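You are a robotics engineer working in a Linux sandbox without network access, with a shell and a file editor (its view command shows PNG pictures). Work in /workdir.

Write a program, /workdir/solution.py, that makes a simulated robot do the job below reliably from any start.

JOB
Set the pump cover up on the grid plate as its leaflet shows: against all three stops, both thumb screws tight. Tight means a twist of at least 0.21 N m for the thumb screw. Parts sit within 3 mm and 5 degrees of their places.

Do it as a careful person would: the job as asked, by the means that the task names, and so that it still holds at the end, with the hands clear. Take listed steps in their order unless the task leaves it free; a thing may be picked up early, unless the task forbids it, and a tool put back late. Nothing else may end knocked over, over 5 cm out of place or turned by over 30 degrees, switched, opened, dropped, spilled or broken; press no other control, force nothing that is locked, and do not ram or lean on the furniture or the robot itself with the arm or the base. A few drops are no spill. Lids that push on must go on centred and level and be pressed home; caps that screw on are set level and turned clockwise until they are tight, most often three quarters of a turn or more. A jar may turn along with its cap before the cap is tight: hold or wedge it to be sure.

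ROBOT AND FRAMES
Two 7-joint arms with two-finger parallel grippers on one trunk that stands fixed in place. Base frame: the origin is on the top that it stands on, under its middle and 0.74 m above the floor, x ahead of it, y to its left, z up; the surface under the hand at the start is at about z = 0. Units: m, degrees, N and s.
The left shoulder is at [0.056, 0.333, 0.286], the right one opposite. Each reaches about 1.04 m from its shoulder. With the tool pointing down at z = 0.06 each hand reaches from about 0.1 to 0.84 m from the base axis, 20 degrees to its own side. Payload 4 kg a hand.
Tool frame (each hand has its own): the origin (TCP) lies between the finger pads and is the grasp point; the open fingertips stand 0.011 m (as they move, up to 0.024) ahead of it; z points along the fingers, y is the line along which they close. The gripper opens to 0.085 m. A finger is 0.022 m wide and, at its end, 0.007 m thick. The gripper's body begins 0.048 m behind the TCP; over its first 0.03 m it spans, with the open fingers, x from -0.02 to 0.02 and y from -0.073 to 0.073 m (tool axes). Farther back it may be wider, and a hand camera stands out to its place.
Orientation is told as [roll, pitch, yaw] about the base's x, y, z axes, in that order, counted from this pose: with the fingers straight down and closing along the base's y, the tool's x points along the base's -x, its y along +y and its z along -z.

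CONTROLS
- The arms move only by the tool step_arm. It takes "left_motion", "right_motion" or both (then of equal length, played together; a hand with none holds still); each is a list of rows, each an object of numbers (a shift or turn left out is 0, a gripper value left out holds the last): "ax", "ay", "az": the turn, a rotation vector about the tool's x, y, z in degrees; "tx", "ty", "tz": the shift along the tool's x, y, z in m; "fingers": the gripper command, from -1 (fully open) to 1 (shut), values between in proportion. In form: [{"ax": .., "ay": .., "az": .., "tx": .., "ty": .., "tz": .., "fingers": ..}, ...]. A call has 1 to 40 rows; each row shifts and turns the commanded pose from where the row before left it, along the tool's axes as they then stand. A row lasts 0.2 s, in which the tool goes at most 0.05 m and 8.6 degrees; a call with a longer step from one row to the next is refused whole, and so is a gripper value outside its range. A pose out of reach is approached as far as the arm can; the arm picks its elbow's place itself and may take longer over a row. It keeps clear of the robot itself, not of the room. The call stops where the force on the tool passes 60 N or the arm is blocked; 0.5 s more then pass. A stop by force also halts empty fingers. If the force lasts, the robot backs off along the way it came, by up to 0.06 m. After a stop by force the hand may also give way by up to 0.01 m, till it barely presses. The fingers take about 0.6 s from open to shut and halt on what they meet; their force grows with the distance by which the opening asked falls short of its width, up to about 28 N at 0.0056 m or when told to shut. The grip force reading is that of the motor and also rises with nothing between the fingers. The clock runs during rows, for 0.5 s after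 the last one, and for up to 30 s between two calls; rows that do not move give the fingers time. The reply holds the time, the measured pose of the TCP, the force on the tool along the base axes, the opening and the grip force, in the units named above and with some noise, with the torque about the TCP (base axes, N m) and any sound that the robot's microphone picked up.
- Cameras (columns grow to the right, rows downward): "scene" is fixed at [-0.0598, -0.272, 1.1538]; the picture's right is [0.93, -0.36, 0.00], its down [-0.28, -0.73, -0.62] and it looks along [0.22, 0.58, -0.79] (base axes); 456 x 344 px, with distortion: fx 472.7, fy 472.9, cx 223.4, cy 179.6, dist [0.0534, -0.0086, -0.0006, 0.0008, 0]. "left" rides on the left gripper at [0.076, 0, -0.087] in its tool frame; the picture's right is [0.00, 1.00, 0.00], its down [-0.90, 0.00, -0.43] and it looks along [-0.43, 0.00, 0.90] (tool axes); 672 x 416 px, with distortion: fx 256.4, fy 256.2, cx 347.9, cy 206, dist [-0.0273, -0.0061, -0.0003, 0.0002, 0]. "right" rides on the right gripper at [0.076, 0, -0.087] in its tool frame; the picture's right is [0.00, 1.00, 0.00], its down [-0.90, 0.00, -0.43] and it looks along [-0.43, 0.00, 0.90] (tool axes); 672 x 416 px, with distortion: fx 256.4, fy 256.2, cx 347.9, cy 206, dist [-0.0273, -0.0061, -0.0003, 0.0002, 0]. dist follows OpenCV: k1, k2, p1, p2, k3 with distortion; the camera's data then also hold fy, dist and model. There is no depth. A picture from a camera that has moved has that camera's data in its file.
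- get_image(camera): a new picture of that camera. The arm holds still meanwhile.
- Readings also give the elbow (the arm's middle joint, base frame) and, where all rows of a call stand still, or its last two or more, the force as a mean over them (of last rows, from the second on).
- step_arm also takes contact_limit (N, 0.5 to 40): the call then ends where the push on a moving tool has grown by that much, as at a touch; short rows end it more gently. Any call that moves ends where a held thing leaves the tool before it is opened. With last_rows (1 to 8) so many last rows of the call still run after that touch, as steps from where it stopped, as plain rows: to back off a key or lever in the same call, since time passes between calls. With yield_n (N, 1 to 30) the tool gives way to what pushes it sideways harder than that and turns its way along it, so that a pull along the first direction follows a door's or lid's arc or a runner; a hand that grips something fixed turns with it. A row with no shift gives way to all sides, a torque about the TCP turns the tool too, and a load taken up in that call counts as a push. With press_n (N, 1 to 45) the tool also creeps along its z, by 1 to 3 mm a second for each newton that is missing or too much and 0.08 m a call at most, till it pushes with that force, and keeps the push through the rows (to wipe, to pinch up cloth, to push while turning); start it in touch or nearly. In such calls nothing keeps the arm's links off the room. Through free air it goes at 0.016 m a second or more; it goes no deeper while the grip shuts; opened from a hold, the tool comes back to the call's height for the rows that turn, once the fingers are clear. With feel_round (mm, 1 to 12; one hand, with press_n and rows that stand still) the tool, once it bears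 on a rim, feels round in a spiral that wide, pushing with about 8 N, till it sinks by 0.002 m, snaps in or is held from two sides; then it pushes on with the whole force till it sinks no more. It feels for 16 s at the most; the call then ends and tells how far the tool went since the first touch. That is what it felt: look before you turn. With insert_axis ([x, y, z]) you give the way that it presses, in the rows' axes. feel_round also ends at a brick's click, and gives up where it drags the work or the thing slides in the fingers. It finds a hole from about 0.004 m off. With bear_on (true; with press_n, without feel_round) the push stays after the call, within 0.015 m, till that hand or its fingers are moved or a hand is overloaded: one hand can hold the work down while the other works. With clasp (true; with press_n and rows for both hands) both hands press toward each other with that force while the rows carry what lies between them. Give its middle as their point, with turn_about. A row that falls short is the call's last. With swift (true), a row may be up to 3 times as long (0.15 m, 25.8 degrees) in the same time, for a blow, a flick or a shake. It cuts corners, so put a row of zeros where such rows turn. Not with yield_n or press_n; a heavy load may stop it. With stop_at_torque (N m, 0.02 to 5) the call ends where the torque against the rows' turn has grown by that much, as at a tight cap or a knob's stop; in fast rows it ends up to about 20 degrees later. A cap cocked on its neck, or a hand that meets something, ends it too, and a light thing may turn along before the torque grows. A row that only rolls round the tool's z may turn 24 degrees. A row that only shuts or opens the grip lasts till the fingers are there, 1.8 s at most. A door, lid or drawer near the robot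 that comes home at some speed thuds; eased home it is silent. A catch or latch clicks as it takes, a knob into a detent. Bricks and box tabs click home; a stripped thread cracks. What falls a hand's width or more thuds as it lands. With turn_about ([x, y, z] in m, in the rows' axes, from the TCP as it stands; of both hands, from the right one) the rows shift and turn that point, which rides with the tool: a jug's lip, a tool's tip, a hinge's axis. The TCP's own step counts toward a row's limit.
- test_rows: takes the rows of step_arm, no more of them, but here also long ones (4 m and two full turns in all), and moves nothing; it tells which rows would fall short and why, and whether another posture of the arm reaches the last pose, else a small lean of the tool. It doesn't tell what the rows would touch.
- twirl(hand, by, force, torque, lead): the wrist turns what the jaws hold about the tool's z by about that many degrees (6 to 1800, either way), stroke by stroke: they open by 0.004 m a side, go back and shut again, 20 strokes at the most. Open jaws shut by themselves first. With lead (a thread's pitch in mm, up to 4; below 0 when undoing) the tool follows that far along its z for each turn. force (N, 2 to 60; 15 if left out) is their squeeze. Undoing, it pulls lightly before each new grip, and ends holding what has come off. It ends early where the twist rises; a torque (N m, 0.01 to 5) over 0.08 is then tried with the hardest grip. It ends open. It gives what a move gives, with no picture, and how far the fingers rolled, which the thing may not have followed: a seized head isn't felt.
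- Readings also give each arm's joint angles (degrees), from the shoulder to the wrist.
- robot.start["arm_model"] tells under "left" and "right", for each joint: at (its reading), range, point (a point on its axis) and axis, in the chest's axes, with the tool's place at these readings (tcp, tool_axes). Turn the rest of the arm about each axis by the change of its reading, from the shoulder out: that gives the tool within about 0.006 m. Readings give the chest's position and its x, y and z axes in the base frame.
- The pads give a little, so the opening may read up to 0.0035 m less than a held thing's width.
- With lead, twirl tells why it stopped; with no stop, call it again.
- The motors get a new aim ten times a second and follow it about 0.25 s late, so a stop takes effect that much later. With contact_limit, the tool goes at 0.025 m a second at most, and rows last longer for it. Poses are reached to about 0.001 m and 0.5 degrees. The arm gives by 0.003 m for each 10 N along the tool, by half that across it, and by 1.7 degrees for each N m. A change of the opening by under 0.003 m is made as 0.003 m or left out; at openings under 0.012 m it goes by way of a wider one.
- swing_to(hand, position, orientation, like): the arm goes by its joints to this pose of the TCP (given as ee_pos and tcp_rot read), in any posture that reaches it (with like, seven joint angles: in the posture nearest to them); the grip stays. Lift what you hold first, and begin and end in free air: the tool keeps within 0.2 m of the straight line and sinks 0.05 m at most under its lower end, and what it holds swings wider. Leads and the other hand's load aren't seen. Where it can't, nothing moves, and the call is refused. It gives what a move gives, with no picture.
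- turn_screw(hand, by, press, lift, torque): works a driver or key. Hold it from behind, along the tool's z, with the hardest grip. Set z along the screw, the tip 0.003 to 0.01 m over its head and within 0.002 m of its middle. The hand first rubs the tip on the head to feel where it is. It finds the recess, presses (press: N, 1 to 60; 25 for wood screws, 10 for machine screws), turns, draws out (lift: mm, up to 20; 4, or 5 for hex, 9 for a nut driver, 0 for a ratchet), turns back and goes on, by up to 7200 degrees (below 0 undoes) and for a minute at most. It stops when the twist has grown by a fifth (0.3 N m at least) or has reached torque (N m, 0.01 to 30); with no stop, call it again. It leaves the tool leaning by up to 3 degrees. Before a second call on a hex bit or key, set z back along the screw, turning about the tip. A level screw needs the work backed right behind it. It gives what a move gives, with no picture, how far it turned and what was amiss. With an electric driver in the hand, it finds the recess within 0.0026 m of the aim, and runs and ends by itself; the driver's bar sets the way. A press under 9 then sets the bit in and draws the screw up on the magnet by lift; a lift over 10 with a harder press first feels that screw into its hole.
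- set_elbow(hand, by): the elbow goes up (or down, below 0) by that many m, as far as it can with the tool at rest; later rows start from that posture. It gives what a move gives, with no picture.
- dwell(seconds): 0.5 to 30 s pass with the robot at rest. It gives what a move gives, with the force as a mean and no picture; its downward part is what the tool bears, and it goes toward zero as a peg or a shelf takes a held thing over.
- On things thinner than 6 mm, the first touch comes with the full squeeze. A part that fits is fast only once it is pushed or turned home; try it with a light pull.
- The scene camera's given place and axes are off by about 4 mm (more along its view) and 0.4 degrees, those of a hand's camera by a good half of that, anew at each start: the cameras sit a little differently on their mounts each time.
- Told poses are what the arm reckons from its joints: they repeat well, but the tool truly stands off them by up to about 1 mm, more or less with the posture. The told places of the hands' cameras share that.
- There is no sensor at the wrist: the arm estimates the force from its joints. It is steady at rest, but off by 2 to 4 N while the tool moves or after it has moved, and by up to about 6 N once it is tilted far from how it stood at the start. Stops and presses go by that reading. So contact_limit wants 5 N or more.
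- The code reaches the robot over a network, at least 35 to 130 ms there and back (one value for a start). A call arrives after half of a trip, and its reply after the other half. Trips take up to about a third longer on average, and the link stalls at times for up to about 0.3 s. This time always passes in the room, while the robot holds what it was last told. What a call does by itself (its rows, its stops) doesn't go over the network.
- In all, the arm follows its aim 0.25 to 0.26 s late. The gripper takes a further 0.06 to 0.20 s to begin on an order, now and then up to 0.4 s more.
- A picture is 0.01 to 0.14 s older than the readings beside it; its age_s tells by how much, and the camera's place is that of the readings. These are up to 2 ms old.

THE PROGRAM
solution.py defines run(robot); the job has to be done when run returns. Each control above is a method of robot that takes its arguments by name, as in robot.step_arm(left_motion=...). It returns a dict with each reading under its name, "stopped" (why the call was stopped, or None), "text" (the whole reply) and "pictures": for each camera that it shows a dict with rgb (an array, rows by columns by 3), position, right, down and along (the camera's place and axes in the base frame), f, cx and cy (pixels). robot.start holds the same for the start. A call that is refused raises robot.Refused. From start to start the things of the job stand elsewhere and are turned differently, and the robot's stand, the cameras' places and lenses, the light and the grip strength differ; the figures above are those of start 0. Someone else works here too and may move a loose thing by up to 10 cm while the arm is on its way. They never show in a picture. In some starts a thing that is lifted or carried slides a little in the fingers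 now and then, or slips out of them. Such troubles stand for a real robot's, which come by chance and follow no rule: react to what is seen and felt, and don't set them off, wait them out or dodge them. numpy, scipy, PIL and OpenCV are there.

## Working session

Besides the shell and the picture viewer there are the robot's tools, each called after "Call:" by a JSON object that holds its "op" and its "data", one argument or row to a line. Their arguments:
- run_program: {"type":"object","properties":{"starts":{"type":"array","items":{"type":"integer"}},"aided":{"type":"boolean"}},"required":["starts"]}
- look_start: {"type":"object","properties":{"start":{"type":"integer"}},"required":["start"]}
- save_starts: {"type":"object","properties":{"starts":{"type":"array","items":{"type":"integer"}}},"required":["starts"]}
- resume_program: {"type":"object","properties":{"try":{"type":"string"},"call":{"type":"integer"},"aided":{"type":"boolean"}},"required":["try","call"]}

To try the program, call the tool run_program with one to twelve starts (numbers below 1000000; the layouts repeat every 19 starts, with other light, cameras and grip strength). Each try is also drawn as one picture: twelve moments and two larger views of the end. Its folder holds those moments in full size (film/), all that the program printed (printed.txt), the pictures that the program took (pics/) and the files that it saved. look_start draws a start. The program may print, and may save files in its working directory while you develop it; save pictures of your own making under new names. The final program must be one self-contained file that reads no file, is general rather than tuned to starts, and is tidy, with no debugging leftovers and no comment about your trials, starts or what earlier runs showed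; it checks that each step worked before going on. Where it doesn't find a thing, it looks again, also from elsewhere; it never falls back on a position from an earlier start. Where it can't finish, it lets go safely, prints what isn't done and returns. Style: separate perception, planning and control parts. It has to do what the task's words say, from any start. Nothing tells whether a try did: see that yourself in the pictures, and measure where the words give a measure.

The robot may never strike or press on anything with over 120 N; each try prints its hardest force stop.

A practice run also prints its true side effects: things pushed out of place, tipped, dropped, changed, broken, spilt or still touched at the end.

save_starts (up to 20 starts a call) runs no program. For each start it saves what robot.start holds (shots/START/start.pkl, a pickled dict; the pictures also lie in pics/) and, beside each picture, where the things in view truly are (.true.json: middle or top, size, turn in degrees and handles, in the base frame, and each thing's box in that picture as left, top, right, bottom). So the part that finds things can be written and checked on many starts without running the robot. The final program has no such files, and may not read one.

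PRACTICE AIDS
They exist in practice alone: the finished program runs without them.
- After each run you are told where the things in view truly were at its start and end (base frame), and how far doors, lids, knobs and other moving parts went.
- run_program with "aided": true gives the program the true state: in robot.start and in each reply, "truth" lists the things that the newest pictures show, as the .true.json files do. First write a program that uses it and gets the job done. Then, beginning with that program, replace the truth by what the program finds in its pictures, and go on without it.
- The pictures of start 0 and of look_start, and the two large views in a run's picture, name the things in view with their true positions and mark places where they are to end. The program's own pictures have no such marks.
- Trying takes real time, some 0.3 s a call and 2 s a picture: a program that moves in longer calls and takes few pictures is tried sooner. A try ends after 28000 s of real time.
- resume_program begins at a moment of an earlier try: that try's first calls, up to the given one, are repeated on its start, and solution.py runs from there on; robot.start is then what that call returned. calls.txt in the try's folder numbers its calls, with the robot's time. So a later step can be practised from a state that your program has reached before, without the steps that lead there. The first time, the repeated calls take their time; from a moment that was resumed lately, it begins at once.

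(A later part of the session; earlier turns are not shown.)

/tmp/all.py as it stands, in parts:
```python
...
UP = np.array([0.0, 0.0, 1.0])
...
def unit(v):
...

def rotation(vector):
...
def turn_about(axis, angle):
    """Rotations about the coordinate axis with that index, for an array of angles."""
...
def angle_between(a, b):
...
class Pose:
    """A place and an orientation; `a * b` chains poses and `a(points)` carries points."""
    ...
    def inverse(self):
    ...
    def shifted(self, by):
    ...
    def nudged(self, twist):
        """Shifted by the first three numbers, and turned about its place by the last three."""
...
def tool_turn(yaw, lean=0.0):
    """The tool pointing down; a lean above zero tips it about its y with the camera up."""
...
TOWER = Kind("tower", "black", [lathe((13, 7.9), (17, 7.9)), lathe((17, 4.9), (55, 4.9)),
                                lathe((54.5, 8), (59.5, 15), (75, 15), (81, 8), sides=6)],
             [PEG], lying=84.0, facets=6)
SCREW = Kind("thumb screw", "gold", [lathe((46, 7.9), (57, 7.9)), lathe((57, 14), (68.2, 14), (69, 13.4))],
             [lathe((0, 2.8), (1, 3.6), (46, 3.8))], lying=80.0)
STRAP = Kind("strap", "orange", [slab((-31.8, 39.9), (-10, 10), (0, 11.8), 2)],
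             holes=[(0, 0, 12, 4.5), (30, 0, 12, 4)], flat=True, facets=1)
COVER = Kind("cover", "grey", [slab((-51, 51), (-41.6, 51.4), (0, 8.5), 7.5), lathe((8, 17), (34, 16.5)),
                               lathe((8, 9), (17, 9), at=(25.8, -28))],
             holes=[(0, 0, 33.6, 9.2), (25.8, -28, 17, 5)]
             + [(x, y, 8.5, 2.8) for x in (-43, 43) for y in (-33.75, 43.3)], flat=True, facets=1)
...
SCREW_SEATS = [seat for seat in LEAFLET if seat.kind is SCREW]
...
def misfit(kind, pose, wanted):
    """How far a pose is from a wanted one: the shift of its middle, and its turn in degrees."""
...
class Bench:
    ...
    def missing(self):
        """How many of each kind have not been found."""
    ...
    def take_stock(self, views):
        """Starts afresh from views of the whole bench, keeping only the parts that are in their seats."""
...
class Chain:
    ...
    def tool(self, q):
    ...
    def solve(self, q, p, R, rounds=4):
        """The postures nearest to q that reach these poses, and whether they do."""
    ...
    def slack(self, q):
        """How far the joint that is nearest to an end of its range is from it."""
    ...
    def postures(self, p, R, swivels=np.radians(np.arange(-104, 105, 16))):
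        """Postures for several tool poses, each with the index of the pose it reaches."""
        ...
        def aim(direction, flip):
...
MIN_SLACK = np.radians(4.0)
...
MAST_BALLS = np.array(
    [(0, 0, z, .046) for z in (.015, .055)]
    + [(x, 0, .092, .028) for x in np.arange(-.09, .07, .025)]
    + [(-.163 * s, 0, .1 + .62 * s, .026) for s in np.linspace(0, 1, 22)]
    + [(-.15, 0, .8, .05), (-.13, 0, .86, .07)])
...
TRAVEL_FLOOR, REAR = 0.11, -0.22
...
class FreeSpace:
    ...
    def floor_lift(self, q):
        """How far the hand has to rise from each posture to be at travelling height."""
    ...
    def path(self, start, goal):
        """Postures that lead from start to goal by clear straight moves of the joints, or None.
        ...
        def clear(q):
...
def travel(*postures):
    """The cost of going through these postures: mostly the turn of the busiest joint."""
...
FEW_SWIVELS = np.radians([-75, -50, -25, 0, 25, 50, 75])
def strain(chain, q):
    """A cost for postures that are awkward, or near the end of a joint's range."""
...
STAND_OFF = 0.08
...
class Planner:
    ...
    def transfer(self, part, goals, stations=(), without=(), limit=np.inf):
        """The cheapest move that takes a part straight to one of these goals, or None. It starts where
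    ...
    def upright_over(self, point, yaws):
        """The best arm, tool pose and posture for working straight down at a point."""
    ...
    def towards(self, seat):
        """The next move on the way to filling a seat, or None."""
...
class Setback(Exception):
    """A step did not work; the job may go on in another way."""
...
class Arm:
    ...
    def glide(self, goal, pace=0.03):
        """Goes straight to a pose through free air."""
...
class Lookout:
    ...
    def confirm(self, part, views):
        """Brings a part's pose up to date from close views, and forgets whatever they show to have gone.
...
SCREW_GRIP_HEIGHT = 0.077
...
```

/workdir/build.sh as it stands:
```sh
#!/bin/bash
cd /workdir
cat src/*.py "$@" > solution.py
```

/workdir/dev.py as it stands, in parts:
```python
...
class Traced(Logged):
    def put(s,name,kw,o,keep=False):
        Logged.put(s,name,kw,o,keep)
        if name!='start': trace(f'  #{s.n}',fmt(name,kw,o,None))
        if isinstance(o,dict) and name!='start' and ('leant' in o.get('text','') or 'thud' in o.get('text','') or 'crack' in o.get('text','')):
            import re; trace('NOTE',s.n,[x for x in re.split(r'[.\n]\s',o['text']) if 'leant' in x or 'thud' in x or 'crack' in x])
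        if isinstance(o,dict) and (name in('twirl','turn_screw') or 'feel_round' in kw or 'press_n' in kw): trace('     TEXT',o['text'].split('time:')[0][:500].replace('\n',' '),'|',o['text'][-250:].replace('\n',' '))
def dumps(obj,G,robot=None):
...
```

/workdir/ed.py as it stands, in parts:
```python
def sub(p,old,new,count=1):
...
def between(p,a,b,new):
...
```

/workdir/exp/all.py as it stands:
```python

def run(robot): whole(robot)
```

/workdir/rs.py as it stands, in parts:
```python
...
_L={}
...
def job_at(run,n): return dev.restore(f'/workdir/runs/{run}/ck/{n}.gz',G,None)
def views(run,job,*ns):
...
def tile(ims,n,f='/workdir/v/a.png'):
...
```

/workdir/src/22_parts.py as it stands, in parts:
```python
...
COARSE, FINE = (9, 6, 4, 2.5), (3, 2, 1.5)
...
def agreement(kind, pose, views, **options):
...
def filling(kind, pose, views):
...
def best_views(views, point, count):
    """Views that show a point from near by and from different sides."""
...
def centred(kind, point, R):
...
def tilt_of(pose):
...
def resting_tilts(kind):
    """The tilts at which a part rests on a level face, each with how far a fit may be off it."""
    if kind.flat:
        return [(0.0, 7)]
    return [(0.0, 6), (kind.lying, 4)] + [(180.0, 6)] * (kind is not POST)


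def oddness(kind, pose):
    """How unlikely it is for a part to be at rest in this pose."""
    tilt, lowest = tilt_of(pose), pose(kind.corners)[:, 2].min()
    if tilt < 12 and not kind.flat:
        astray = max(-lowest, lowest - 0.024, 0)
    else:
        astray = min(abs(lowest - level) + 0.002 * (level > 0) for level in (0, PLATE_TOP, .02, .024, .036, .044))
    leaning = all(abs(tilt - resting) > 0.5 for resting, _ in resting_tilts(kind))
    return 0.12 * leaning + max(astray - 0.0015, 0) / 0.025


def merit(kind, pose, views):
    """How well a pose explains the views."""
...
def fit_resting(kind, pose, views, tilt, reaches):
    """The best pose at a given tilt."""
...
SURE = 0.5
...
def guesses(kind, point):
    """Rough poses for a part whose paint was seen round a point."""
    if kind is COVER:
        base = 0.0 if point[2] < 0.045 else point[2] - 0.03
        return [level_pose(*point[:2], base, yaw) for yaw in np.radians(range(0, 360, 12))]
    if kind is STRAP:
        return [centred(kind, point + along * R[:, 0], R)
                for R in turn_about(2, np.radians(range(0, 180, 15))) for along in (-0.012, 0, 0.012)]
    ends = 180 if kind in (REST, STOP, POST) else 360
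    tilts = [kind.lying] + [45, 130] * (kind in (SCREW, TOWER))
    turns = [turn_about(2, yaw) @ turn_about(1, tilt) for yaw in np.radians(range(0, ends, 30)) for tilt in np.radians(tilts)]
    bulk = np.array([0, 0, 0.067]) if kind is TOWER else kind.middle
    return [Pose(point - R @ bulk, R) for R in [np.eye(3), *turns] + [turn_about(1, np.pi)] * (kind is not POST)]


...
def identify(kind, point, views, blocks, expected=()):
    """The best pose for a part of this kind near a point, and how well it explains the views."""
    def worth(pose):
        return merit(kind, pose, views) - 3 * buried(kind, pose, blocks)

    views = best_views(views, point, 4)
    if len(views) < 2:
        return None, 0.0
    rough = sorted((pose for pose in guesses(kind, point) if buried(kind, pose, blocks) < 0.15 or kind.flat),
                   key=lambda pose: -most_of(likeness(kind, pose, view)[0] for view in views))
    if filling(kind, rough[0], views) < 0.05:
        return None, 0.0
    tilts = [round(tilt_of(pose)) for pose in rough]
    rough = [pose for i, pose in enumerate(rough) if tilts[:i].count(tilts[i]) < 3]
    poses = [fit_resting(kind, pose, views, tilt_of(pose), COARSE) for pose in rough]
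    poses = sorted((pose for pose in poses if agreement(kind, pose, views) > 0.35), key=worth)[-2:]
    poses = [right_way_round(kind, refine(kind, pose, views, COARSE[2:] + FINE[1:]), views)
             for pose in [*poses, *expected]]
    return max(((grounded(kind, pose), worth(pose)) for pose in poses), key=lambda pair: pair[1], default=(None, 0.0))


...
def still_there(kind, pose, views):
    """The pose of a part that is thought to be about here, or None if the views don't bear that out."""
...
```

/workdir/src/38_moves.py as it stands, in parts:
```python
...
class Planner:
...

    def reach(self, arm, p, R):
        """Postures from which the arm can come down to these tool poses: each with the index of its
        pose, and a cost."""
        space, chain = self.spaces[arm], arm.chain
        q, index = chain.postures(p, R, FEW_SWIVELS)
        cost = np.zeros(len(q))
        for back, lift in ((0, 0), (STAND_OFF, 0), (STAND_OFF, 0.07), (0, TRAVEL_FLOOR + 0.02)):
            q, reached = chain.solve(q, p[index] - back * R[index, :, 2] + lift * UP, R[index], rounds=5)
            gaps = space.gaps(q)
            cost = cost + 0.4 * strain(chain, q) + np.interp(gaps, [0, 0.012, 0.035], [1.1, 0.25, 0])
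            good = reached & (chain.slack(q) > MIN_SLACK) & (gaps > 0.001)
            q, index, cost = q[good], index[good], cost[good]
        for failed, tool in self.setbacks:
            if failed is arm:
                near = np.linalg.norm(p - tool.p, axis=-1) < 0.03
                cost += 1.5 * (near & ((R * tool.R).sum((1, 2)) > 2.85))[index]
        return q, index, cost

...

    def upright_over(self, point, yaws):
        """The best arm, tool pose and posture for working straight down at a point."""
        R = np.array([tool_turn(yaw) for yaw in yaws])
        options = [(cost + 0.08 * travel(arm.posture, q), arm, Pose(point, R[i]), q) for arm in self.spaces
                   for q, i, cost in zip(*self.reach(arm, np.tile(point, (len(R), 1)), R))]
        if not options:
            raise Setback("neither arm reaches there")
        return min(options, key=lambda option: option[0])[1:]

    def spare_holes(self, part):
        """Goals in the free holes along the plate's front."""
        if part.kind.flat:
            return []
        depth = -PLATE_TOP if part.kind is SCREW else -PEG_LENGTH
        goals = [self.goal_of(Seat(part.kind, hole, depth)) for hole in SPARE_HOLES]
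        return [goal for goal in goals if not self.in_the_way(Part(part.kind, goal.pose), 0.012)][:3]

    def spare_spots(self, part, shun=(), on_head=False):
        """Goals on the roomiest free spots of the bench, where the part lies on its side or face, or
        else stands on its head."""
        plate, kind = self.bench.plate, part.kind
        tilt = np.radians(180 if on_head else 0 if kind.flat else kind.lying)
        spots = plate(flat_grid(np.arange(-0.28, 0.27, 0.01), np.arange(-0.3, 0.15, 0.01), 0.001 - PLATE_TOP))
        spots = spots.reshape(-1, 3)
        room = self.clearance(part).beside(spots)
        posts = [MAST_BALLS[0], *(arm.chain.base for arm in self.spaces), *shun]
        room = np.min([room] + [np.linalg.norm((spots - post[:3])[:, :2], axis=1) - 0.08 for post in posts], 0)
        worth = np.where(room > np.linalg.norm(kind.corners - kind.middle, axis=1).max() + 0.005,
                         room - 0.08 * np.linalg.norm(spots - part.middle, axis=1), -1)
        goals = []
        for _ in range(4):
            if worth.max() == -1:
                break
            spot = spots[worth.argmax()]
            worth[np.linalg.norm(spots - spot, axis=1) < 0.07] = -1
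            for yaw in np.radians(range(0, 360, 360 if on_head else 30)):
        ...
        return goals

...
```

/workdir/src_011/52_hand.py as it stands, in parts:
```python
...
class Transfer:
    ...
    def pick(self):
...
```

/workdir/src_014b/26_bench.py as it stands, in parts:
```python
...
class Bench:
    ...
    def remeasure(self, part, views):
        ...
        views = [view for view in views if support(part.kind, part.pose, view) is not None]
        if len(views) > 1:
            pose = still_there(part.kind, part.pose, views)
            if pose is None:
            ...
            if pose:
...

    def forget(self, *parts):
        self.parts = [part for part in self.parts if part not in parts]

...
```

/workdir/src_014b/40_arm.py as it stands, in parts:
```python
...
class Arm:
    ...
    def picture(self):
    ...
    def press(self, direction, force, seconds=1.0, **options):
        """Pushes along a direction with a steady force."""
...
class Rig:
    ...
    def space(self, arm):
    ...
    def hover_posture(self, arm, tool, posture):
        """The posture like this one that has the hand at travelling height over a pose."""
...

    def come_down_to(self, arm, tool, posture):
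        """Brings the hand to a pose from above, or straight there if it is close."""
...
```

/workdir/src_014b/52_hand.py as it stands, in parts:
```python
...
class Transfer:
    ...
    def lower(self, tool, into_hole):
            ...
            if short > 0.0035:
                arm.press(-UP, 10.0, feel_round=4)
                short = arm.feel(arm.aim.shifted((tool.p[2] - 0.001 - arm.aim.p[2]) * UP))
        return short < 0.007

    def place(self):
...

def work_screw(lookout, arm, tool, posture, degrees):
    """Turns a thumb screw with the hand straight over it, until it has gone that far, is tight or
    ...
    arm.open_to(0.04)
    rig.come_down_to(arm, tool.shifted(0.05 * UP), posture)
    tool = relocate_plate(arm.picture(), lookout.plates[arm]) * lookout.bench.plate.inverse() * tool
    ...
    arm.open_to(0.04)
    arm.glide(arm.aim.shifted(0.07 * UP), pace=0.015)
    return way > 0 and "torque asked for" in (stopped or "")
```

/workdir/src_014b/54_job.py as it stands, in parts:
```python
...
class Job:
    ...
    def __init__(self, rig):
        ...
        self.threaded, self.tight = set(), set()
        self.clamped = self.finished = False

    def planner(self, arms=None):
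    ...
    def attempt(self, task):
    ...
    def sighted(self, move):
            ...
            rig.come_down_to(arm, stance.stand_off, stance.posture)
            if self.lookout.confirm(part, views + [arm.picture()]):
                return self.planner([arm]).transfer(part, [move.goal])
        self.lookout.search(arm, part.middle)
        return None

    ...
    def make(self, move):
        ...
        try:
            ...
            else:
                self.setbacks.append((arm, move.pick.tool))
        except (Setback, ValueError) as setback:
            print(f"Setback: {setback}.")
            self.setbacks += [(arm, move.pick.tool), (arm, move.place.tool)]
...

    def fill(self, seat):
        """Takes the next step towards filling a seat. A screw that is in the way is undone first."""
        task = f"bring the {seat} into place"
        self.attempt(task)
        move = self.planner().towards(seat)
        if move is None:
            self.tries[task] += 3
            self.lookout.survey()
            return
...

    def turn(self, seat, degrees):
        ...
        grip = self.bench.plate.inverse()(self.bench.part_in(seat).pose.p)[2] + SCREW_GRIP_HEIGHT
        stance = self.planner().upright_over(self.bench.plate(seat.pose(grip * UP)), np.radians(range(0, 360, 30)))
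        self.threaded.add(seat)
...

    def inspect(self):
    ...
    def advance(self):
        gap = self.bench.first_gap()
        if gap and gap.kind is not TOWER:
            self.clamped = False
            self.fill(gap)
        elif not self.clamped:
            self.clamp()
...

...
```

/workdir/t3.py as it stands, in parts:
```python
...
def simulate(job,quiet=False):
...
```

```bash
cd /workdir && grep -n "screw.*(3, -2)" runs/01[2-4]*/trace.txt | cut -c1-170; n=$(grep -n "sighted.*screw.*(3, -2)" runs/014_start13/trace.txt | head -1 | cut -d: -f1); sed -n "$n,$((n+24))p" runs/014_start13/trace.txt | cut -c1-220
```

```text
runs/013_start5/trace.txt:559:[towards 3.2s] r thumb screw (0.060,0.000) T0 -> (3, -2) w28 lean -0/0 gap 8.0/8.0 cost 1.5
runs/013_start5/trace.txt:567:[sighted 1.8s] r thumb screw (0.061,0.000) T0 -> (3, -2) w28 lean 0/0 gap 8.0/8.0 cost 1.6
runs/013_start5/trace.txt:591:[towards 3.5s] l thumb screw (0.060,0.000) T0 -> (3, -2) w28 lean -0/0 gap 8.0/8.0 cost 1.7
runs/013_start5/trace.txt:601:[sighted 2.0s] l thumb screw (0.060,0.000) T0 -> (3, -2) w28 lean 0/0 gap 8.0/8.0 cost 1.4
runs/013_start5/trace.txt:624:[towards 3.9s] r thumb screw (0.060,-0.000) T0 -> (3, -2) w28 lean -0/0 gap 8.0/8.0 cost 1.7
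runs/013_start5/trace.txt:633:[sighted 1.9s] r thumb screw (0.060,0.000) T0 -> (3, -2) w28 lean -0/0 gap 8.0/8.0 cost 1.6
runs/013_start5/trace.txt:693:[towards 4.2s] l thumb screw (0.060,0.000) T0 -> (3, -2) w28 lean -0/0 gap 8.0/8.0 cost 1.7
runs/013_start5/trace.txt:702:[sighted 1.9s] l thumb screw (0.060,0.000) T0 -> (3, -2) w28 lean -0/0 gap 8.0/8.0 cost 1.4
runs/013_start5/trace.txt:725:[towards 3.8s] l thumb screw (0.060,0.000) T0 -> (3, -2) w28 lean 0/0 gap 8.0/8.0 cost 1.7
runs/013_start5/trace.txt:734:[sighted 1.8s] l thumb screw (0.060,0.000) T0 -> (3, -2) w28 lean -0/0 gap 8.0/8.0 cost 1.7
runs/013_start5/trace.txt:757:[towards 3.7s] l thumb screw (0.060,0.000) T0 -> (3, -2) w28 lean -0/0 gap 8.0/8.0 cost 1.7
runs/013_start5/trace.txt:765:[sighted 1.8s] l thumb screw (0.059,-0.000) T0 -> (3, -2) w28 lean 0/0 gap 8.0/8.0 cost 1.4
runs/013_start5/trace.txt:789:[towards 3.5s] l thumb screw (0.060,0.000) T0 -> (3, -2) w28 lean 0/0 gap 8.0/8.0 cost 1.8
runs/013_start5/trace.txt:797:[sighted 1.8s] l thumb screw (0.059,0.000) T0 -> (3, -2) w28 lean -0/0 gap 8.0/8.0 cost 1.5
runs/013_start5/trace.txt:820:[towards 3.6s] l thumb screw (0.060,0.000) T0 -> (3, -2) w28 lean 0/0 gap 8.0/8.0 cost 1.7
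runs/013_start5/trace.txt:828:[sighted 1.6s] l thumb screw (0.060,0.000) T0 -> (3, -2) w28 lean 0/0 gap 8.0/8.0 cost 1.5
runs/013_start5/trace.txt:851:[towards 3.9s] l thumb screw (0.060,0.000) T0 -> (3, -2) w28 lean -0/0 gap 8.0/8.0 cost 1.5
runs/013_start5/trace.txt:860:[sighted 1.5s] l thumb screw (0.060,-0.000) T0 -> (3, -2) w28 lean -0/0 gap 8.0/8.0 cost 1.8
runs/013_start5/trace.txt:886:[towards 4.2s] l thumb screw (0.060,0.000) T0 -> (3, -2) w28 lean 0/0 gap 8.0/8.0 cost 1.7
runs/013_start5/trace.txt:894:[sighted 1.7s] l thumb screw (0.060,0.000) T0 -> (3, -2) w28 lean 0/0 gap 8.0/8.0 cost 1.4
runs/013_start5/trace.txt:918:[towards 3.1s] r thumb screw (0.060,-0.000) T0 -> (3, -2) w28 lean -0/0 gap 8.0/8.0 cost 1.8
runs/013_start5/trace.txt:927:[sighted 1.4s] r thumb screw (0.060,0.000) T0 -> (3, -2) w28 lean 0/0 gap 8.0/8.0 cost 1.7
runs/013_start5/trace.txt:953:[towards 3.1s] r thumb screw (0.060,0.000) T0 -> (3, -2) w28 lean 0/0 gap 8.0/8.0 cost 1.8
runs/013_start5/trace.txt:962:[sighted 1.5s] r thumb screw (0.060,0.000) T0 -> (3, -2) w28 lean -0/0 gap 8.0/8.0 cost 1.6
runs/014_start13/trace.txt:625:[towards 5.8s] l thumb screw (0.064,-0.005) T0 -> (3, -2) w28 lean -0/0 gap 8.0/8.0 cost 1.7
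runs/014_start13/trace.txt:633:[sighted 2.2s] l thumb screw (0.063,-0.004) T0 -> (3, -2) w28 lean 0/0 gap 8.0/8.0 cost 1.6
[sighted 2.2s] l thumb screw (0.063,-0.004) T0 -> (3, -2) w28 lean 0/0 gap 8.0/8.0 cost 1.6
  #496 step_ l t983 1 [0.0, 0.0, 0.0] [-0.04]  -> [208.8, 6.5, 164.4] [0.3, 0.0, -179.9] F[-2.0, -1.0, 0.0] o44.0
  #497 step_ l t984 1 [0.3, -0.6, 1.6]   -> [209.0, 6.6, 163.2] [0.3, 0.0, -179.9] F[-3.0, -2.0, 1.0] o44.0
  #498 step_ l t990 27 [0.0, -0.0, 80.0]  {'contact_limit': 7.0} -> [208.2, 7.2, 83.3] [0.3, 0.0, -179.9] F[-1.0, 1.0, 0.0] o44.0
  #499 step_ l t991 1 [0.0, 0.0, 0.0] [1.0]  -> [208.0, 7.0, 83.4] [-0.1, 0.2, -179.9] F[-2.0, 0.0, 1.0] o29.1
  #500 img left
[in_hand 0.1s] d[-1.4, 0.0, -0.5] r[-0.0, -0.0, -0.0] like 0.68 agree 0.53
  #501 step_ l t994 9 [0.0, 0.0, -30.0]  {'contact_limit': 16.0} -> [208.4, 6.5, 113.0] [-0.1, 0.2, -179.9] F[-1.0, -0.0, -2.0] o29.1
  #502 step_ l t995 3 [-0.1, 0.3, -74.6]   -> [208.3, 7.4, 188.5] [-0.1, 0.2, -179.9] F[-1.0, 0.0, -2.0] o29.1
  #503 swing l t996     -> [153.9, -20.4, 187.1] [-0.1, 0.2, -179.9] F[-0.0, -1.0, -0.0] o29.1
  #504 step_ l t997 2 [-0.2, 0.0, 49.2]   -> [153.8, -19.8, 138.3] [-0.1, 0.2, -179.9] F[-2.0, 0.0, -0.0] o29.1
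  #505 img left
[in_hand 0.1s] d[-0.0, 0.1, -2.4] r[-0.0, 0.0, 0.0] like 0.18 agree 0.50
  #506 step_ l t998 1 [0.0, -0.3, 14.4]   -> [153.8, -20.0, 123.9] [-0.1, 0.2, -179.9] F[-0.0, 1.0, -1.0] o29.1
  #507 step_ l t1005 34 [-0.2, 0.0, 51.0]  {'contact_limit': 7.0} -> [153.4, -19.6, 83.5] [-0.1, 0.2, -179.9] F[-2.0, -1.0, -0.0] o29.1 STOP stopped in row 30 (left hand): the force on the tool changed by as much as was 
  #508 step_ l t1014 5 [0.0, 0.0, 0.0]  {'press_n': 10.0, 'insert_axis': [-0.0, 0.0, 1.0], 'feel_round': 4} -> [146.3, -14.4, 40.6] [-0.5, 3.0, -177.2] F[-2.0, 0.0, 0.0] o27.7 STOP stopped in row 5 (left hand): it sank a
     TEXT  | -0.0066, 0.0056, -0.0427] chest position: [-0.0, 0.0, 0.2858] chest axes: [[1.0, 0.0, 0.0], [0.0, 1.0, 0.0], [0.0, 0.0, 1.0]] stopped in row 5 (left hand): it sank and bears again, or is held from two sides;
  #509 step_ l t1018 15 [1.7, -0.3, -32.0]  {'contact_limit': 7.0} -> [146.7, -14.5, 72.9] [-0.6, 3.0, -177.2] F[-2.0, -1.0, -1.0] o27.7
  #510 step_ l t1019 1 [0.0, 0.0, 0.0] [-0.04]  -> [146.7, -14.7, 72.8] [-0.6, 3.0, -177.2] F[-2.0, -1.0, -0.0] o44.5
  #511 step_ l t1020 6 [0.0, 0.0, -80.0]   -> [142.0, -15.7, 152.3] [-0.5, 3.0, -177.3] F[-0.0, 0.0, -1.0] o44.5
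  #512 img left
[still_there 0.0s] thumb screw NONE
PRINT Setback: a thumb screw did not stay where it was put.
  #513 step_ l t1022 1 [0.0, 0.0, 0.0] [-1.0]  -> [142.4, -15.7, 152.0] [-0.6, 3.0, -177.2] F[-0.0, -0.0, -1.0] o85.1
  #514 swing l t1024     -> [193.8, 37.0, 182.6] [-8.1, 0.4, -150.6] F[-3.0, -0.0, -0.0] o85.1
```

```bash
cd /workdir && cat > e1.py <<'E'
from ed import *
sub('22_parts.py','''    if kind.flat:
        return [(0.0, 7)]
''','''    if kind.flat:
        return [(0.0, 7)] + [(90.0, 7)] * (kind is STRAP)
''')
sub('22_parts.py','''    return 0.12 * leaning + max''','''    teetering = not kind.flat and min(tilt, 180 - tilt) < 25
    return leaning * (0.12 + 0.1 * teetering) + max''')
sub('22_parts.py','''        return [centred(kind, point + along * R[:, 0], R)
                for R in turn_about(2, np.radians(range(0, 180, 15))) for along in (-0.012, 0, 0.012)]''','''        yaws = turn_about(2, np.radians(range(0, 180, 15)))
        tips = [turn_about(axis, np.radians(tip)) for axis, tip in ((0, 90), (0, 45), (0, -45), (1, 25), (1, -25))]
        return ([centred(kind, point + along * R[:, 0], R) for R in yaws for along in (-0.012, 0, 0.012)]
                + [centred(kind, point, R @ tip) for R in yaws for tip in tips])''')
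between('26_bench.py','        if len(views) > 1:\n            pose = still_there','    def forget','''        if len(views) < 2:
            return
        pose = still_there(part.kind, part.pose, views)
        worth = merit(part.kind, pose, views) if pose else 0.0
        if worth < 0.75:
            other, sureness = identify(part.kind, part.middle, views, self.blocks, [part.pose])
            pose = other if sureness > max(SURE, worth + 0.1) else pose
        if pose:
            part.pose = pose
        elif filling(part.kind, part.pose, views) < 0:
            self.forget(part)

''')
sub('52_hand.py','''                arm.press(-UP, 10.0, feel_round=4)
''','''                arm.press(-UP, 10.0, feel_round=4)
                if arm.pose.p[2] < tool.p[2] - 0.006:
                    return False
''')
sub('54_job.py','''        self.clamped = self.finished = False
''','''        self.checked_for = None     # the seat that the set-up under it was last looked over for
        self.clamped = self.finished = False
''')
sub('54_job.py','''        if gap and gap.kind is not TOWER:
            self.clamped = False
            self.fill(gap)
''','''        if gap and gap.kind in (COVER, SCREW) and gap is not self.checked_for:
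            self.attempt(f"check the set-up under the {gap}")
            self.inspect()
            self.checked_for = gap
        elif gap and gap.kind is not TOWER:
            self.clamped = False
            self.fill(gap)
''')
sub('54_job.py','''        self.attempt(task)
        move = self.planner().towards(seat)
''','''        self.attempt(task)
        if seat is not self.checked_for:
            self.checked_for = None
        move = self.planner().towards(seat)
''')
sub('54_job.py','''            if self.lookout.confirm(part, views + [arm.picture()]):
                return self.planner([arm]).transfer(part, [move.goal])
''','''            if self.lookout.confirm(part, views + [arm.picture()]):
                final = self.planner([arm]).transfer(part, [move.goal])
                return final if final and rig.can_carry(final) else None
''')
sub('40_arm.py','''    def come_down_to(''','''    def can_carry(self, move):
        """Whether there is a clear way from one end of a move to the other."""
        ends = [self.hover_posture(move.arm, stance.stand_off, stance.posture) for stance in (move.pick, move.place)]
        return self.space(move.arm).path(*ends) is not None

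    def come_down_to(''')
sub('54_job.py','''            else:
                self.setbacks.append((arm, move.pick.tool))
''','''            else:
                self.setbacks.append((arm, move.pick.tool))
''')
sub('../dev.py','''re.split(r'[.\\n]\\s',o['text'])''','''o['text'].split('\\n')''')
E
PYTHONPATH=. python e1.py;  OMP_NUM_THREADS=1 python t20.py new | tail -18; cat t8.py
```

```text
thumb screw  oth 21 merit [0.77 1.09 1.19] dxy [0.48 1.35] dz [-0.6  0.   0.9]
tower        up  20 merit [0.56 0.73 0.82] dxy [0.53 1.03] dz [-0.9  0.1  1. ]
tower        oth 2 merit [0.82 0.83 0.85] dxy [0.32 0.39] dz [-0.2  0.4  0.9]
012_start1_448 thumb screw T180->127 1.09 [ 1.3  0.  -2. ] low 15.5
012_start1_476 thumb screw T80->127 1.09 [0.5 1.5 0.3] low 16.0
012_start1_590 strap T0->0 0.89 [-2.8 -0.6 -2.2] low 42.9
012_start6_308 stop T180->180 0.41 [-0.7 -0.3  0.2] low 0.0
013_start0_472 tower T0->0 0.58 [-0.3  0.2  0.3] low 3.1
013_start6_138 rest T172->180 0.85 [-0.8 -1.  -1.5] low 0.0
013_start6_605 strap T0->0 0.97 [2.5 1.  1.2] low -0.0
013_start6_72 rest T0->0 0.93 [-0.4 -2.5  0.6] low -0.1
013_start6_827 tower T0->0 0.56 [-1.7 -0.5 -0.7] low 2.3
014_start12_187 rest T180->180 0.70 [-0.1 -0.3 -4.6] low 0.0
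014_start13_376 strap T0->0 0.89 [13.3 -4.5  0. ] low 0.0
014_start13_404 strap T1->11 0.74 [0.6 5.  5.4] low 42.5
014_start13_489 thumb screw T0->0 0.58 [ 0.3  0.9 -5.7] low 6.7
014_start14_279 cover T0->0 0.94 [ 0.9 -3.7 -0. ] low 0.0
014_start8_331 strap T0->0 0.86 [ 2.3 -7.7 -0. ] low -0.0
from rs import *
run,ck=sys.argv[1].split('/'); job=job_at(run,int(ck)); b=job.bench
V=views(run,job,*range(1,int(ck)+1))
t=time.process_time(); b.take_stock(V); print(len(V),time.process_time()-t); print(G['_loose'](b))
```

```bash
cd /workdir && cat > t8.py <<'E'
# re-run the first take_stock of runs and compare: python t8.py RUN...
from rs import *
import rs
from multiprocessing import Pool
def one(run):
    rs._L.clear(); ck=min(int(x[:-3]) for x in os.listdir(f'runs/{run}/ck')); job=job_at(run,ck); b=job.bench; old=list(b.parts)
    V=views(run,job,*range(1,ck+1)); b.parts=[]
    t=time.process_time(); b.take_stock(V); out=f'{run} {time.process_time()-t:.0f}s missing {[k.name for k in b.missing()]}'
    for p in b.parts:
        o=min((o for o in old if o.kind is p.kind),key=lambda o:np.linalg.norm(o.middle-p.middle),default=None)
        m=merit(p.kind,p.pose,best_views(V,p.middle,4))
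        if o is None or np.linalg.norm(o.middle-p.middle)>.002 or misfit(p.kind,p.pose,o.pose)[1]>8 and p.kind is not TOWER or m<.65:
            out+=f"\n    {p.kind.name} {(b.plate.inverse()(p.middle)*1e3).round()} T{tilt_of(p.pose):.0f} m{m:.2f}"+(f" was d{((o.middle-p.middle)*1e3).round(1)} T{tilt_of(o.pose):.0f} turn {misfit(p.kind,p.pose,o.pose)[1]:.0f}" if o else ' NEW')
    return out
for o in Pool(2).imap(one,sys.argv[1:]): print(o)
E
OMP_NUM_THREADS=1 python t8.py 012_start1 012_start3 013_start{0,2,4,5,6,7} 014_start{8,9,10,11,12,13,14}
```

```text
012_start1 32s missing []
    strap [-134.  170.   -6.] T90 m0.74 was d[ 2.8  2.4 -2.5] T0 turn 90
012_start3 42s missing []
013_start0 33s missing []
013_start2 37s missing []
013_start4 28s missing []
013_start5 37s missing []
    heel post [ 320. -151.   13.] T0 m0.87 was d[-0.3 -0.2 -2.6] T0 turn 0
    strap [-178.  132.   -5.] T90 m0.67 was d[ 1.1  0.3 -4.8] T0 turn 180
013_start6 34s missing []
013_start7 26s missing []
014_start8 35s missing []
    strap [ 95. 168. -10.] T0 m0.77 was d[-2.4  7.7 -0. ] T0 turn 180
014_start9 29s missing []
    strap [-181.  170.   -6.] T90 m0.67 was d[ 1.3  2.8 -4.1] T0 turn 90
014_start10 39s missing []
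014_start11 30s missing []
    strap [-117.  179.   -6.] T90 m0.53 was d[ 0.5  1.4 -4.1] T0 turn 90
014_start12 44s missing []
    strap [136. 125.  -6.] T90 m0.47 was d[-0.1 -0.5 -4.1] T0 turn 90
    tower [ 195. -130.   -3.] T84 m0.62 was d[0. 0. 0.] T84 turn 0
014_start13 26s missing []
    strap [207. 169.  -6.] T90 m0.68 was d[ 0.2 -0.3 -4.1] T0 turn 179
014_start14 32s missing []
    strap [135. 181.  -6.] T90 m0.58 was d[ 0.9 -0.7 -4.1] T0 turn 90
```

```bash
cd /workdir && cat > e1.py <<'E'
from ed import *
sub('22_parts.py','''    leaning = all(abs(tilt - resting) > 0.5 for resting, _ in resting_tilts(kind))
''','''    leaning = tilt > 0.5 if kind.flat else all(abs(tilt - resting) > 0.5 for resting, _ in resting_tilts(kind))
''')
between('22_parts.py','    tilts = [round(tilt_of(pose)) for pose in rough]','    poses = [right_way','''    tilts = [round(tilt_of(pose)) for pose in rough]
    rough = [pose for i, pose in enumerate(rough) if tilts[:i].count(tilts[i]) < 3]
    poses = [fit_resting(kind, pose, views, tilt_of(pose), COARSE) for pose in rough]
    poses = sorted((pose for pose in poses if agreement(kind, pose, views) > 0.35), key=worth)
    poses = poses[-2:] + [pose for pose in poses[:-2] if kind is STRAP and tilt_of(pose) < 1][-1:]
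''')
E
PYTHONPATH=. python e1.py; OMP_NUM_THREADS=1 python t8.py 012_start1 013_start5 014_start{9,11,12,13,14}
```

```text
012_start1 44s missing []
013_start5 42s missing []
    heel post [ 320. -151.   13.] T0 m0.87 was d[-0.3 -0.2 -2.6] T0 turn 0
014_start9 39s missing []
014_start11 41s missing []
014_start12 43s missing []
    tower [ 195. -130.   -3.] T84 m0.62 was d[0. 0. 0.] T84 turn 0
014_start13 33s missing []
014_start14 37s missing []
```

```bash
cd /workdir && cat > t21.py <<'E'
# quiet offline plan for first checkpoints: python t21.py RUN...
from t3 import *
import io,contextlib
from multiprocessing import Pool
def one(run):
    ck=min(int(x[:-3]) for x in os.listdir(f'runs/{run}/ck')); f=io.StringIO(); t=time.process_time()
    with contextlib.redirect_stdout(f):
        job=job_at(run,ck); simulate(job,True)
        for seat in SCREW_SEATS:
            try: job.planner().upright_over(job.bench.plate(seat.pose(SCREW_GRIP_HEIGHT*UP)),np.radians(range(0,360,30)))
            except Setback as e: print('  SCREW',seat,e)
    return f'{run} {time.process_time()-t:.0f}s\n'+''.join(l+'\n' for l in f.getvalue().split('\n')[1:-1] if 'NO MOVE' in l or 'SCREW' in l or 'legs 0' in l or float(l.split('cost ')[1].split()[0])>6.5 or float(l.split('stray ')[1].split()[0])>.2)
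for o in Pool(2).imap(one,sys.argv[1:]): print(o,end='',flush=True)
E
OMP_NUM_THREADS=1 timeout 570 python t21.py 014_start{8,9,10,11,12,13}
```

```text
014_start8 40s
   r stop (-0.080,-0.210) T90 -> (1, 2) w16 lean 45/-45 gap 8.0/8.0 cost 7.7 1.2s legs 1 stray 0.05 dq 149
   l thumb screw (0.292,-0.019) T80 -> bench w12 lean 10/10 gap 5.5/8.0 cost 7.0 6.1s legs 1 stray 0.01 dq 31
   l tower (0.105,0.197) T97 -> (3, -2) w26 lean 47/-60 gap 8.0/8.0 cost 6.7 1.8s legs 2 stray 0.12 dq 141
014_start9 47s
   l rest (-0.311,-0.031) T90 -> bench w20 lean 0/0 gap 8.0/8.0 cost 7.0 5.6s legs 2 stray 0.02 dq 141
   l heel post (-0.133,0.093) T90 -> bench w18 lean -15/-15 gap 8.0/8.0 cost 7.1 10.7s legs 2 stray 0.04 dq 124
   r thumb screw (0.302,0.020) T80 -> (-2, 0) w28 lean 37/-45 gap 2.0/8.0 cost 8.1 2.2s legs 1 stray 0.05 dq 120
  SCREW thumb screw at hole (2, 0) neither arm reaches there
014_start10 21s
014_start11 46s
   l rest (-0.304,-0.194) T0 -> (-3, -2) w20 lean 60/60 gap 6.2/7.8 cost 7.2 8.1s legs 1 stray 0.06 dq 56
   r stop (-0.301,-0.013) T90 -> bench w16 lean -15/-15 gap 8.0/8.0 cost 6.6 10.4s legs 2 stray 0.03 dq 91
   l thumb screw (0.157,-0.021) T80 -> bench w12 lean -31/10 gap 2.0/8.0 cost 10.2 6.5s legs 1 stray 0.01 dq 64
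014_start12 40s
   l rest (-0.161,-0.030) T180 -> bench w7 lean 30/30 gap 8.0/8.0 cost 6.9 8.2s legs 1 stray 0.03 dq 52
   l rest (-0.160,-0.250) T180 -> bench w20 lean -45/45 gap 8.0/8.0 cost 14.8 12.7s legs 2 stray 0.11 dq 115
   l strap (0.077,-0.123) T0 -> (2, 0) w20 lean 45/45 gap 8.0/4.5 cost 8.2 1.5s legs 2 stray 0.04 dq 283
   l tower (0.195,-0.130) T84 -> (3, 2) w26 lean -35/60 gap 4.5/8.0 cost 7.0 1.0s legs 1 stray 0.06 dq 67
014_start13 19s
   l thumb screw (0.130,0.036) T80 -> (2, 0) w28 lean 24/-60 gap 2.0/8.0 cost 8.2 0.8s legs 1 stray 0.04 dq 153
```

```bash
cd /workdir && cat > e1.py <<'E'
from ed import *
between('38_moves.py','    def reach(self','        for failed, tool','''    def reach(self, arm, p, R, rise=TRAVEL_FLOOR + 0.02):
        """Postures from which the arm can come in to these tool poses from travelling height, and rise
        that far from them: each with the index of its pose, and a cost."""
        space, chain = self.spaces[arm], arm.chain
        q, index = chain.postures(p, R, FEW_SWIVELS)
        cost = np.zeros(len(q))
        for back, lift in ((0, 0), (STAND_OFF, 0), (STAND_OFF, None), (0, rise)):
            lift = np.maximum(space.floor_lift(q) + 0.01, 0)[:, None] if lift is None else lift
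            q, reached = chain.solve(q, p[index] - back * R[index, :, 2] + lift * UP, R[index], rounds=5)
            gaps = space.gaps(q)
            cost = cost + 0.4 * strain(chain, q) + np.interp(gaps, [0, 0.012, 0.035], [1.1, 0.25, 0])
            good = reached & (chain.slack(q) > MIN_SLACK) & (gaps > 0.001)
            q, index, cost = q[good], index[good], cost[good]
''')
sub('38_moves.py','np.tile(point, (len(R), 1)), R))]','np.tile(point, (len(R), 1)), R, rise=0))]')
between('38_moves.py','        posts = [MAST','        goals = []\n        for _ in range(4)','''        posts = np.array([*(arm.chain.base for arm in self.spaces), MAST_BALLS[0, :3], *shun])
        apart = np.linalg.norm((spots - posts[:, None])[..., :2], axis=-1)
        room = np.minimum(room, apart.min(0) - 0.08)
        cramped = np.maximum(0.33 - apart[:len(self.spaces)].min(0), 0)
        worth = np.where(room > np.linalg.norm(kind.corners - kind.middle, axis=1).max() + 0.005,
                         room - 0.08 * np.linalg.norm(spots - part.middle, axis=1) - 0.4 * cramped, -1)
''')
E
PYTHONPATH=. python e1.py; OMP_NUM_THREADS=1 timeout 570 python t21.py 014_start{9,11,12,14} 013_start{0,2,6,7}
```

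```text
014_start9 56s
   r thumb screw (0.302,0.020) T80 -> (-2, 0) w28 lean 37/-45 gap 2.0/8.0 cost 8.1 2.7s legs 1 stray 0.05 dq 120
   l thumb screw (0.149,-0.032) T80 -> bench w8 lean -20/-20 gap 3.0/8.0 cost 7.6 7.6s legs 1 stray 0.06 dq 77
  SCREW thumb screw at hole (2, 0) neither arm reaches there
014_start11 55s
   l rest (-0.304,-0.194) T0 -> (-3, -2) w20 lean 60/60 gap 6.2/7.8 cost 7.2 6.8s legs 1 stray 0.06 dq 56
   r stop (-0.301,-0.013) T90 -> bench w16 lean -15/-15 gap 8.0/8.0 cost 6.8 9.3s legs 1 stray 0.03 dq 109
   l thumb screw (0.157,-0.021) T80 -> bench w12 lean -31/10 gap 2.0/8.0 cost 12.0 8.2s legs 1 stray 0.01 dq 40
014_start12 37s
   l rest (-0.161,-0.030) T180 -> bench w7 lean 30/30 gap 8.0/8.0 cost 7.8 10.6s legs 1 stray 0.04 dq 61
   l rest (-0.200,-0.300) T180 -> bench w20 lean -45/45 gap 8.0/8.0 cost 11.4 8.1s legs 1 stray 0.01 dq 152
   l rest (-0.170,-0.180) T90 -> (1, 0) w20 lean 45/-45 gap 8.0/8.0 cost 8.3 1.2s legs 2 stray 0.04 dq 186
   l strap (0.077,-0.123) T0 -> (2, 0) w20 lean 45/45 gap 8.0/4.5 cost 8.3 0.9s legs 1 stray 0.05 dq 106
   l tower (0.195,-0.130) T84 -> (3, 2) w26 lean -35/60 gap 4.5/8.0 cost 7.0 1.0s legs 1 stray 0.06 dq 67
014_start14 18s
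013_start0 25s
013_start2 38s
013_start6 79s
   l rest (-0.280,0.140) T180 -> bench w20 lean 60/-30 gap 3.5/2.0 cost 10.8 18.9s legs 1 stray 0.04 dq 199
   l heel post (0.117,0.103) T90 -> (-3, 0) w18 lean -30/60 gap 2.0/8.0 cost 7.5 1.4s legs 2 stray 0.02 dq 118
   l heel post (-0.130,0.140) T90 -> (3, 0) w18 lean -30/60 gap 8.0/8.0 cost 6.7 0.9s legs 2 stray 0.06 dq 82
013_start7 20s
```

```bash
cd /workdir && python - <<'E'
import sys; sys.path.insert(0,'/workdir')
from rs import *
job=job_at('014_start9',48); b=job.bench; P=job.planner()
pt=b.plate(SCREW_SEATS[1].pose(SCREW_GRIP_HEIGHT*UP)); print(pt,b.plate.p)
for a,s in P.spaces.items():
    c=a.chain; print(a.side,c.shoulder,c.upper,c.fore,c.hand,np.degrees(c.limits[[3,5]]).tolist())
    for dz in (0,.03,.05,.08):
        R=np.array([tool_turn(y) for y in np.radians(range(0,360,30))]); p=np.tile(pt+dz*UP,(12,1))
        span=np.linalg.norm(pt+dz*UP+c.hand*UP-c.shoulder)
        q,i=c.postures(p,R,np.radians(np.arange(-90,91,10)))
        print('  ',dz,f'span {span:.3f}',len(q),len(q) and (s.gaps(q).max().round(3),np.degrees(c.slack(q).max()).round(1),np.degrees(q[s.gaps(q).argmax()]).round()))
E
```

```text
[0.2631 0.3597 0.0929] [0.263  0.4197 0.0159]
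left [0.0598 0.3355 0.2859] 0.42074559330766986 0.314368090937857 0.3095000339520342 [[2.0, 145.0], [-117.0, 117.0]]
   0 span 0.236 0 0
   0.03 span 0.252 0 0
   0.05 span 0.264 412 (np.float64(0.094), np.float64(5.5), array([-121.,  -15.,  -96.,  140.,  -23.,   41.,  -17.]))
   0.08 span 0.284 805 (np.float64(0.088), np.float64(9.0), array([-106.,  -20.,  -76.,  136.,  155.,  -52., -103.]))
right [ 0.0598 -0.3353  0.2859] 0.42079124251673244 0.31426109205265207 0.3096001901227807 [[2.0, 145.0], [-117.0, 117.0]]
   0 span 0.733 0 0
   0.03 span 0.739 0 0
   0.05 span 0.743 0 0
   0.08 span 0.750 0 0
```

```bash
cd /workdir && cat > e1.py <<'E'
from ed import *
between('38_moves.py','    def upright_over','    def spare_holes','''    def upright_over(self, point):
        """For working straight down at a point: the best arm, its tool pose, the shift and turn that lead
        back from there, and the posture at that end. At the edge of an arm's reach the tool comes
        in leaning, and may have to keep a little of that lean."""
        options = []
        slants = [(0, 0)] + [(side * kept, side * 0.2) for side in (1, -1) for kept in np.radians([0, 1.5, 3])]
        for arm, (kept, lean) in itertools.product(self.spaces, slants):
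            across = unit(np.cross(UP, point - arm.chain.shoulder))
            back = np.concatenate([0.06 * UP, lean * across])
            R = rotation(kept * across) @ tool_turn(np.radians(range(0, 360, 30)))
            q, index, costs = self.reach(arm, np.tile(point + back[:3], (len(R), 1)), rotation(back[3:]) @ R, rise=0)
            low, reached = arm.chain.solve(q, point, R[index], rounds=12)
            costs += strain(arm.chain, low) + 0.08 * travel(arm.posture, q) + 80 * abs(kept) + 4 * abs(lean)
            options += [(costs[i], arm, Pose(point, R[index[i]]), back, q[i])
                        for i in np.flatnonzero(reached & (arm.chain.slack(low) > MIN_SLACK))]
        if not options:
            raise Setback("neither arm reaches there")
        return min(options, key=lambda option: option[0])[1:]

''')
sub('52_hand.py','def work_screw(lookout, arm, tool, posture, degrees):','def work_screw(lookout, arm, tool, back, posture, degrees):')
sub('52_hand.py','rig.come_down_to(arm, tool.shifted(0.05 * UP), posture)','rig.come_down_to(arm, tool.nudged(back), posture)')
sub('52_hand.py','arm.glide(arm.aim.shifted(0.07 * UP), pace=0.015)','arm.glide(arm.aim.nudged(back), pace=0.012)')
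sub('54_job.py','self.bench.plate(seat.pose(grip * UP)), np.radians(range(0, 360, 30)))','self.bench.plate(seat.pose(grip * UP)))')
E
PYTHONPATH=. python e1.py; sed -i 's/,np.radians(range(0,360,30)))$/)/' t21.py;  python - <<'E'
import sys; sys.path.insert(0,'/workdir')
from rs import *
for run in ('014_start9','014_start10','014_start11','014_start12','014_start13','013_start0','013_start2'):
    job=job_at(run,min(int(x[:-3]) for x in os.listdir(f'runs/{run}/ck'))); b=job.bench; P=job.planner()
    for seat in SCREW_SEATS:
        t=time.process_time(); a,tool,back,q=P.upright_over(b.plate(seat.pose(SCREW_GRIP_HEIGHT*UP)))
        low=a.chain.solve(q[None],tool.p,tool.R[None],12)[0][0]
        print(run,a.side,tool.p.round(3),f'lean {np.degrees(angle_between(tool.axis,-UP)):.1f}',back[3:].round(2),np.degrees(low).round(),f'{time.process_time()-t:.1f}s')
E
```

```text
014_start9 left [0.263 0.48  0.093] lean 0.0 [-0.  0.  0.] [-88.  41. -75. 137.  58.  48. -90.] 0.3s
014_start9 right [0.263 0.36  0.093] lean 0.0 [ 0.19 -0.06 -0.  ] [ 82.  78.  77.  17. 106. -98.  55.] 0.5s
014_start10 right [0.314 0.129 0.092] lean 0.0 [-0.  0.  0.] [ 61.  42.  -0.  87.   0.  51. 149.] 0.6s
014_start10 left [0.314 0.009 0.092] lean 0.0 [ 0.  0. -0.] [ 11.  52. -68. 110.  57.  61.  76.] 0.7s
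014_start11 right [0.263 0.18  0.093] lean 0.0 [-0.  0.  0.] [ 68.  44.  -0.  82.   0.  54. 112.] 0.5s
014_start11 left [0.263 0.06  0.093] lean 0.0 [ 0.  0. -0.] [ 18.  34. -48. 123.  40.  40.  27.] 0.6s
014_start12 left [0.313 0.43  0.093] lean 0.0 [-0.  0.  0.] [-72.  43. -75. 134.  58.  51. -74.] 0.3s
014_start12 right [0.313 0.31  0.093] lean 0.0 [ 0.19 -0.07 -0.  ] [ 82.  70.  56.  38. -51.  87. -81.] 0.5s
014_start13 right [0.213 0.13  0.093] lean 0.0 [-0.  0.  0.] [ 71.  38.   0.  96.  -0.  46. -11.] 0.5s
014_start13 left [0.213 0.01  0.093] lean 0.0 [ 0.  0. -0.] [ -84.  -33. -131.  120.  -37.   43.   67.] 0.6s
013_start0 left [0.313 0.529 0.093] lean 0.0 [-0.  0.  0.] [-86.  47. -73. 125.  58.  55.  67.] 0.4s
013_start0 left [0.313 0.409 0.093] lean 0.0 [-0.  0.  0.] [-69.  42. -75. 135.  58.  50.  72.] 0.4s
013_start2 left [0.312 0.48  0.093] lean 0.0 [-0.  0.  0.] [-80.  45. -74. 130.  58.  53. -93.] 0.4s
013_start2 left [0.312 0.36  0.093] lean 0.0 [-0.  0.  0.] [-46.  26. -50. 137.  39.  32. -96.] 0.5s
```

```bash
cd /workdir && cat exp/e20.py; rm -rf src_014b; cp -r src src_016; ./build.sh exp/spies.py exp/all.py; df -h /workdir | tail -1; du -sh runs
```

```text
def run(robot):
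    if robot.start['time']==0: return whole(robot)
    Job.threaded=set(SCREW_SEATS)
    pi=Bench.part_in
    def part_in(s,seat):
        if seat is LEAFLET[10] and SCREW_SEATS[1] in Job.threaded and not part_in.done: return None
        if seat is LEAFLET[10] and not part_in.done:
            part_in.done=not pi(s,SCREW_SEATS[1])
            return None
        return pi(s,seat)
    part_in.done=False
    Bench.part_in=part_in
    whole(robot,'013_start5/440')
/dev/vda        252G  4.0G   78G   5% /
2.2G	runs
```

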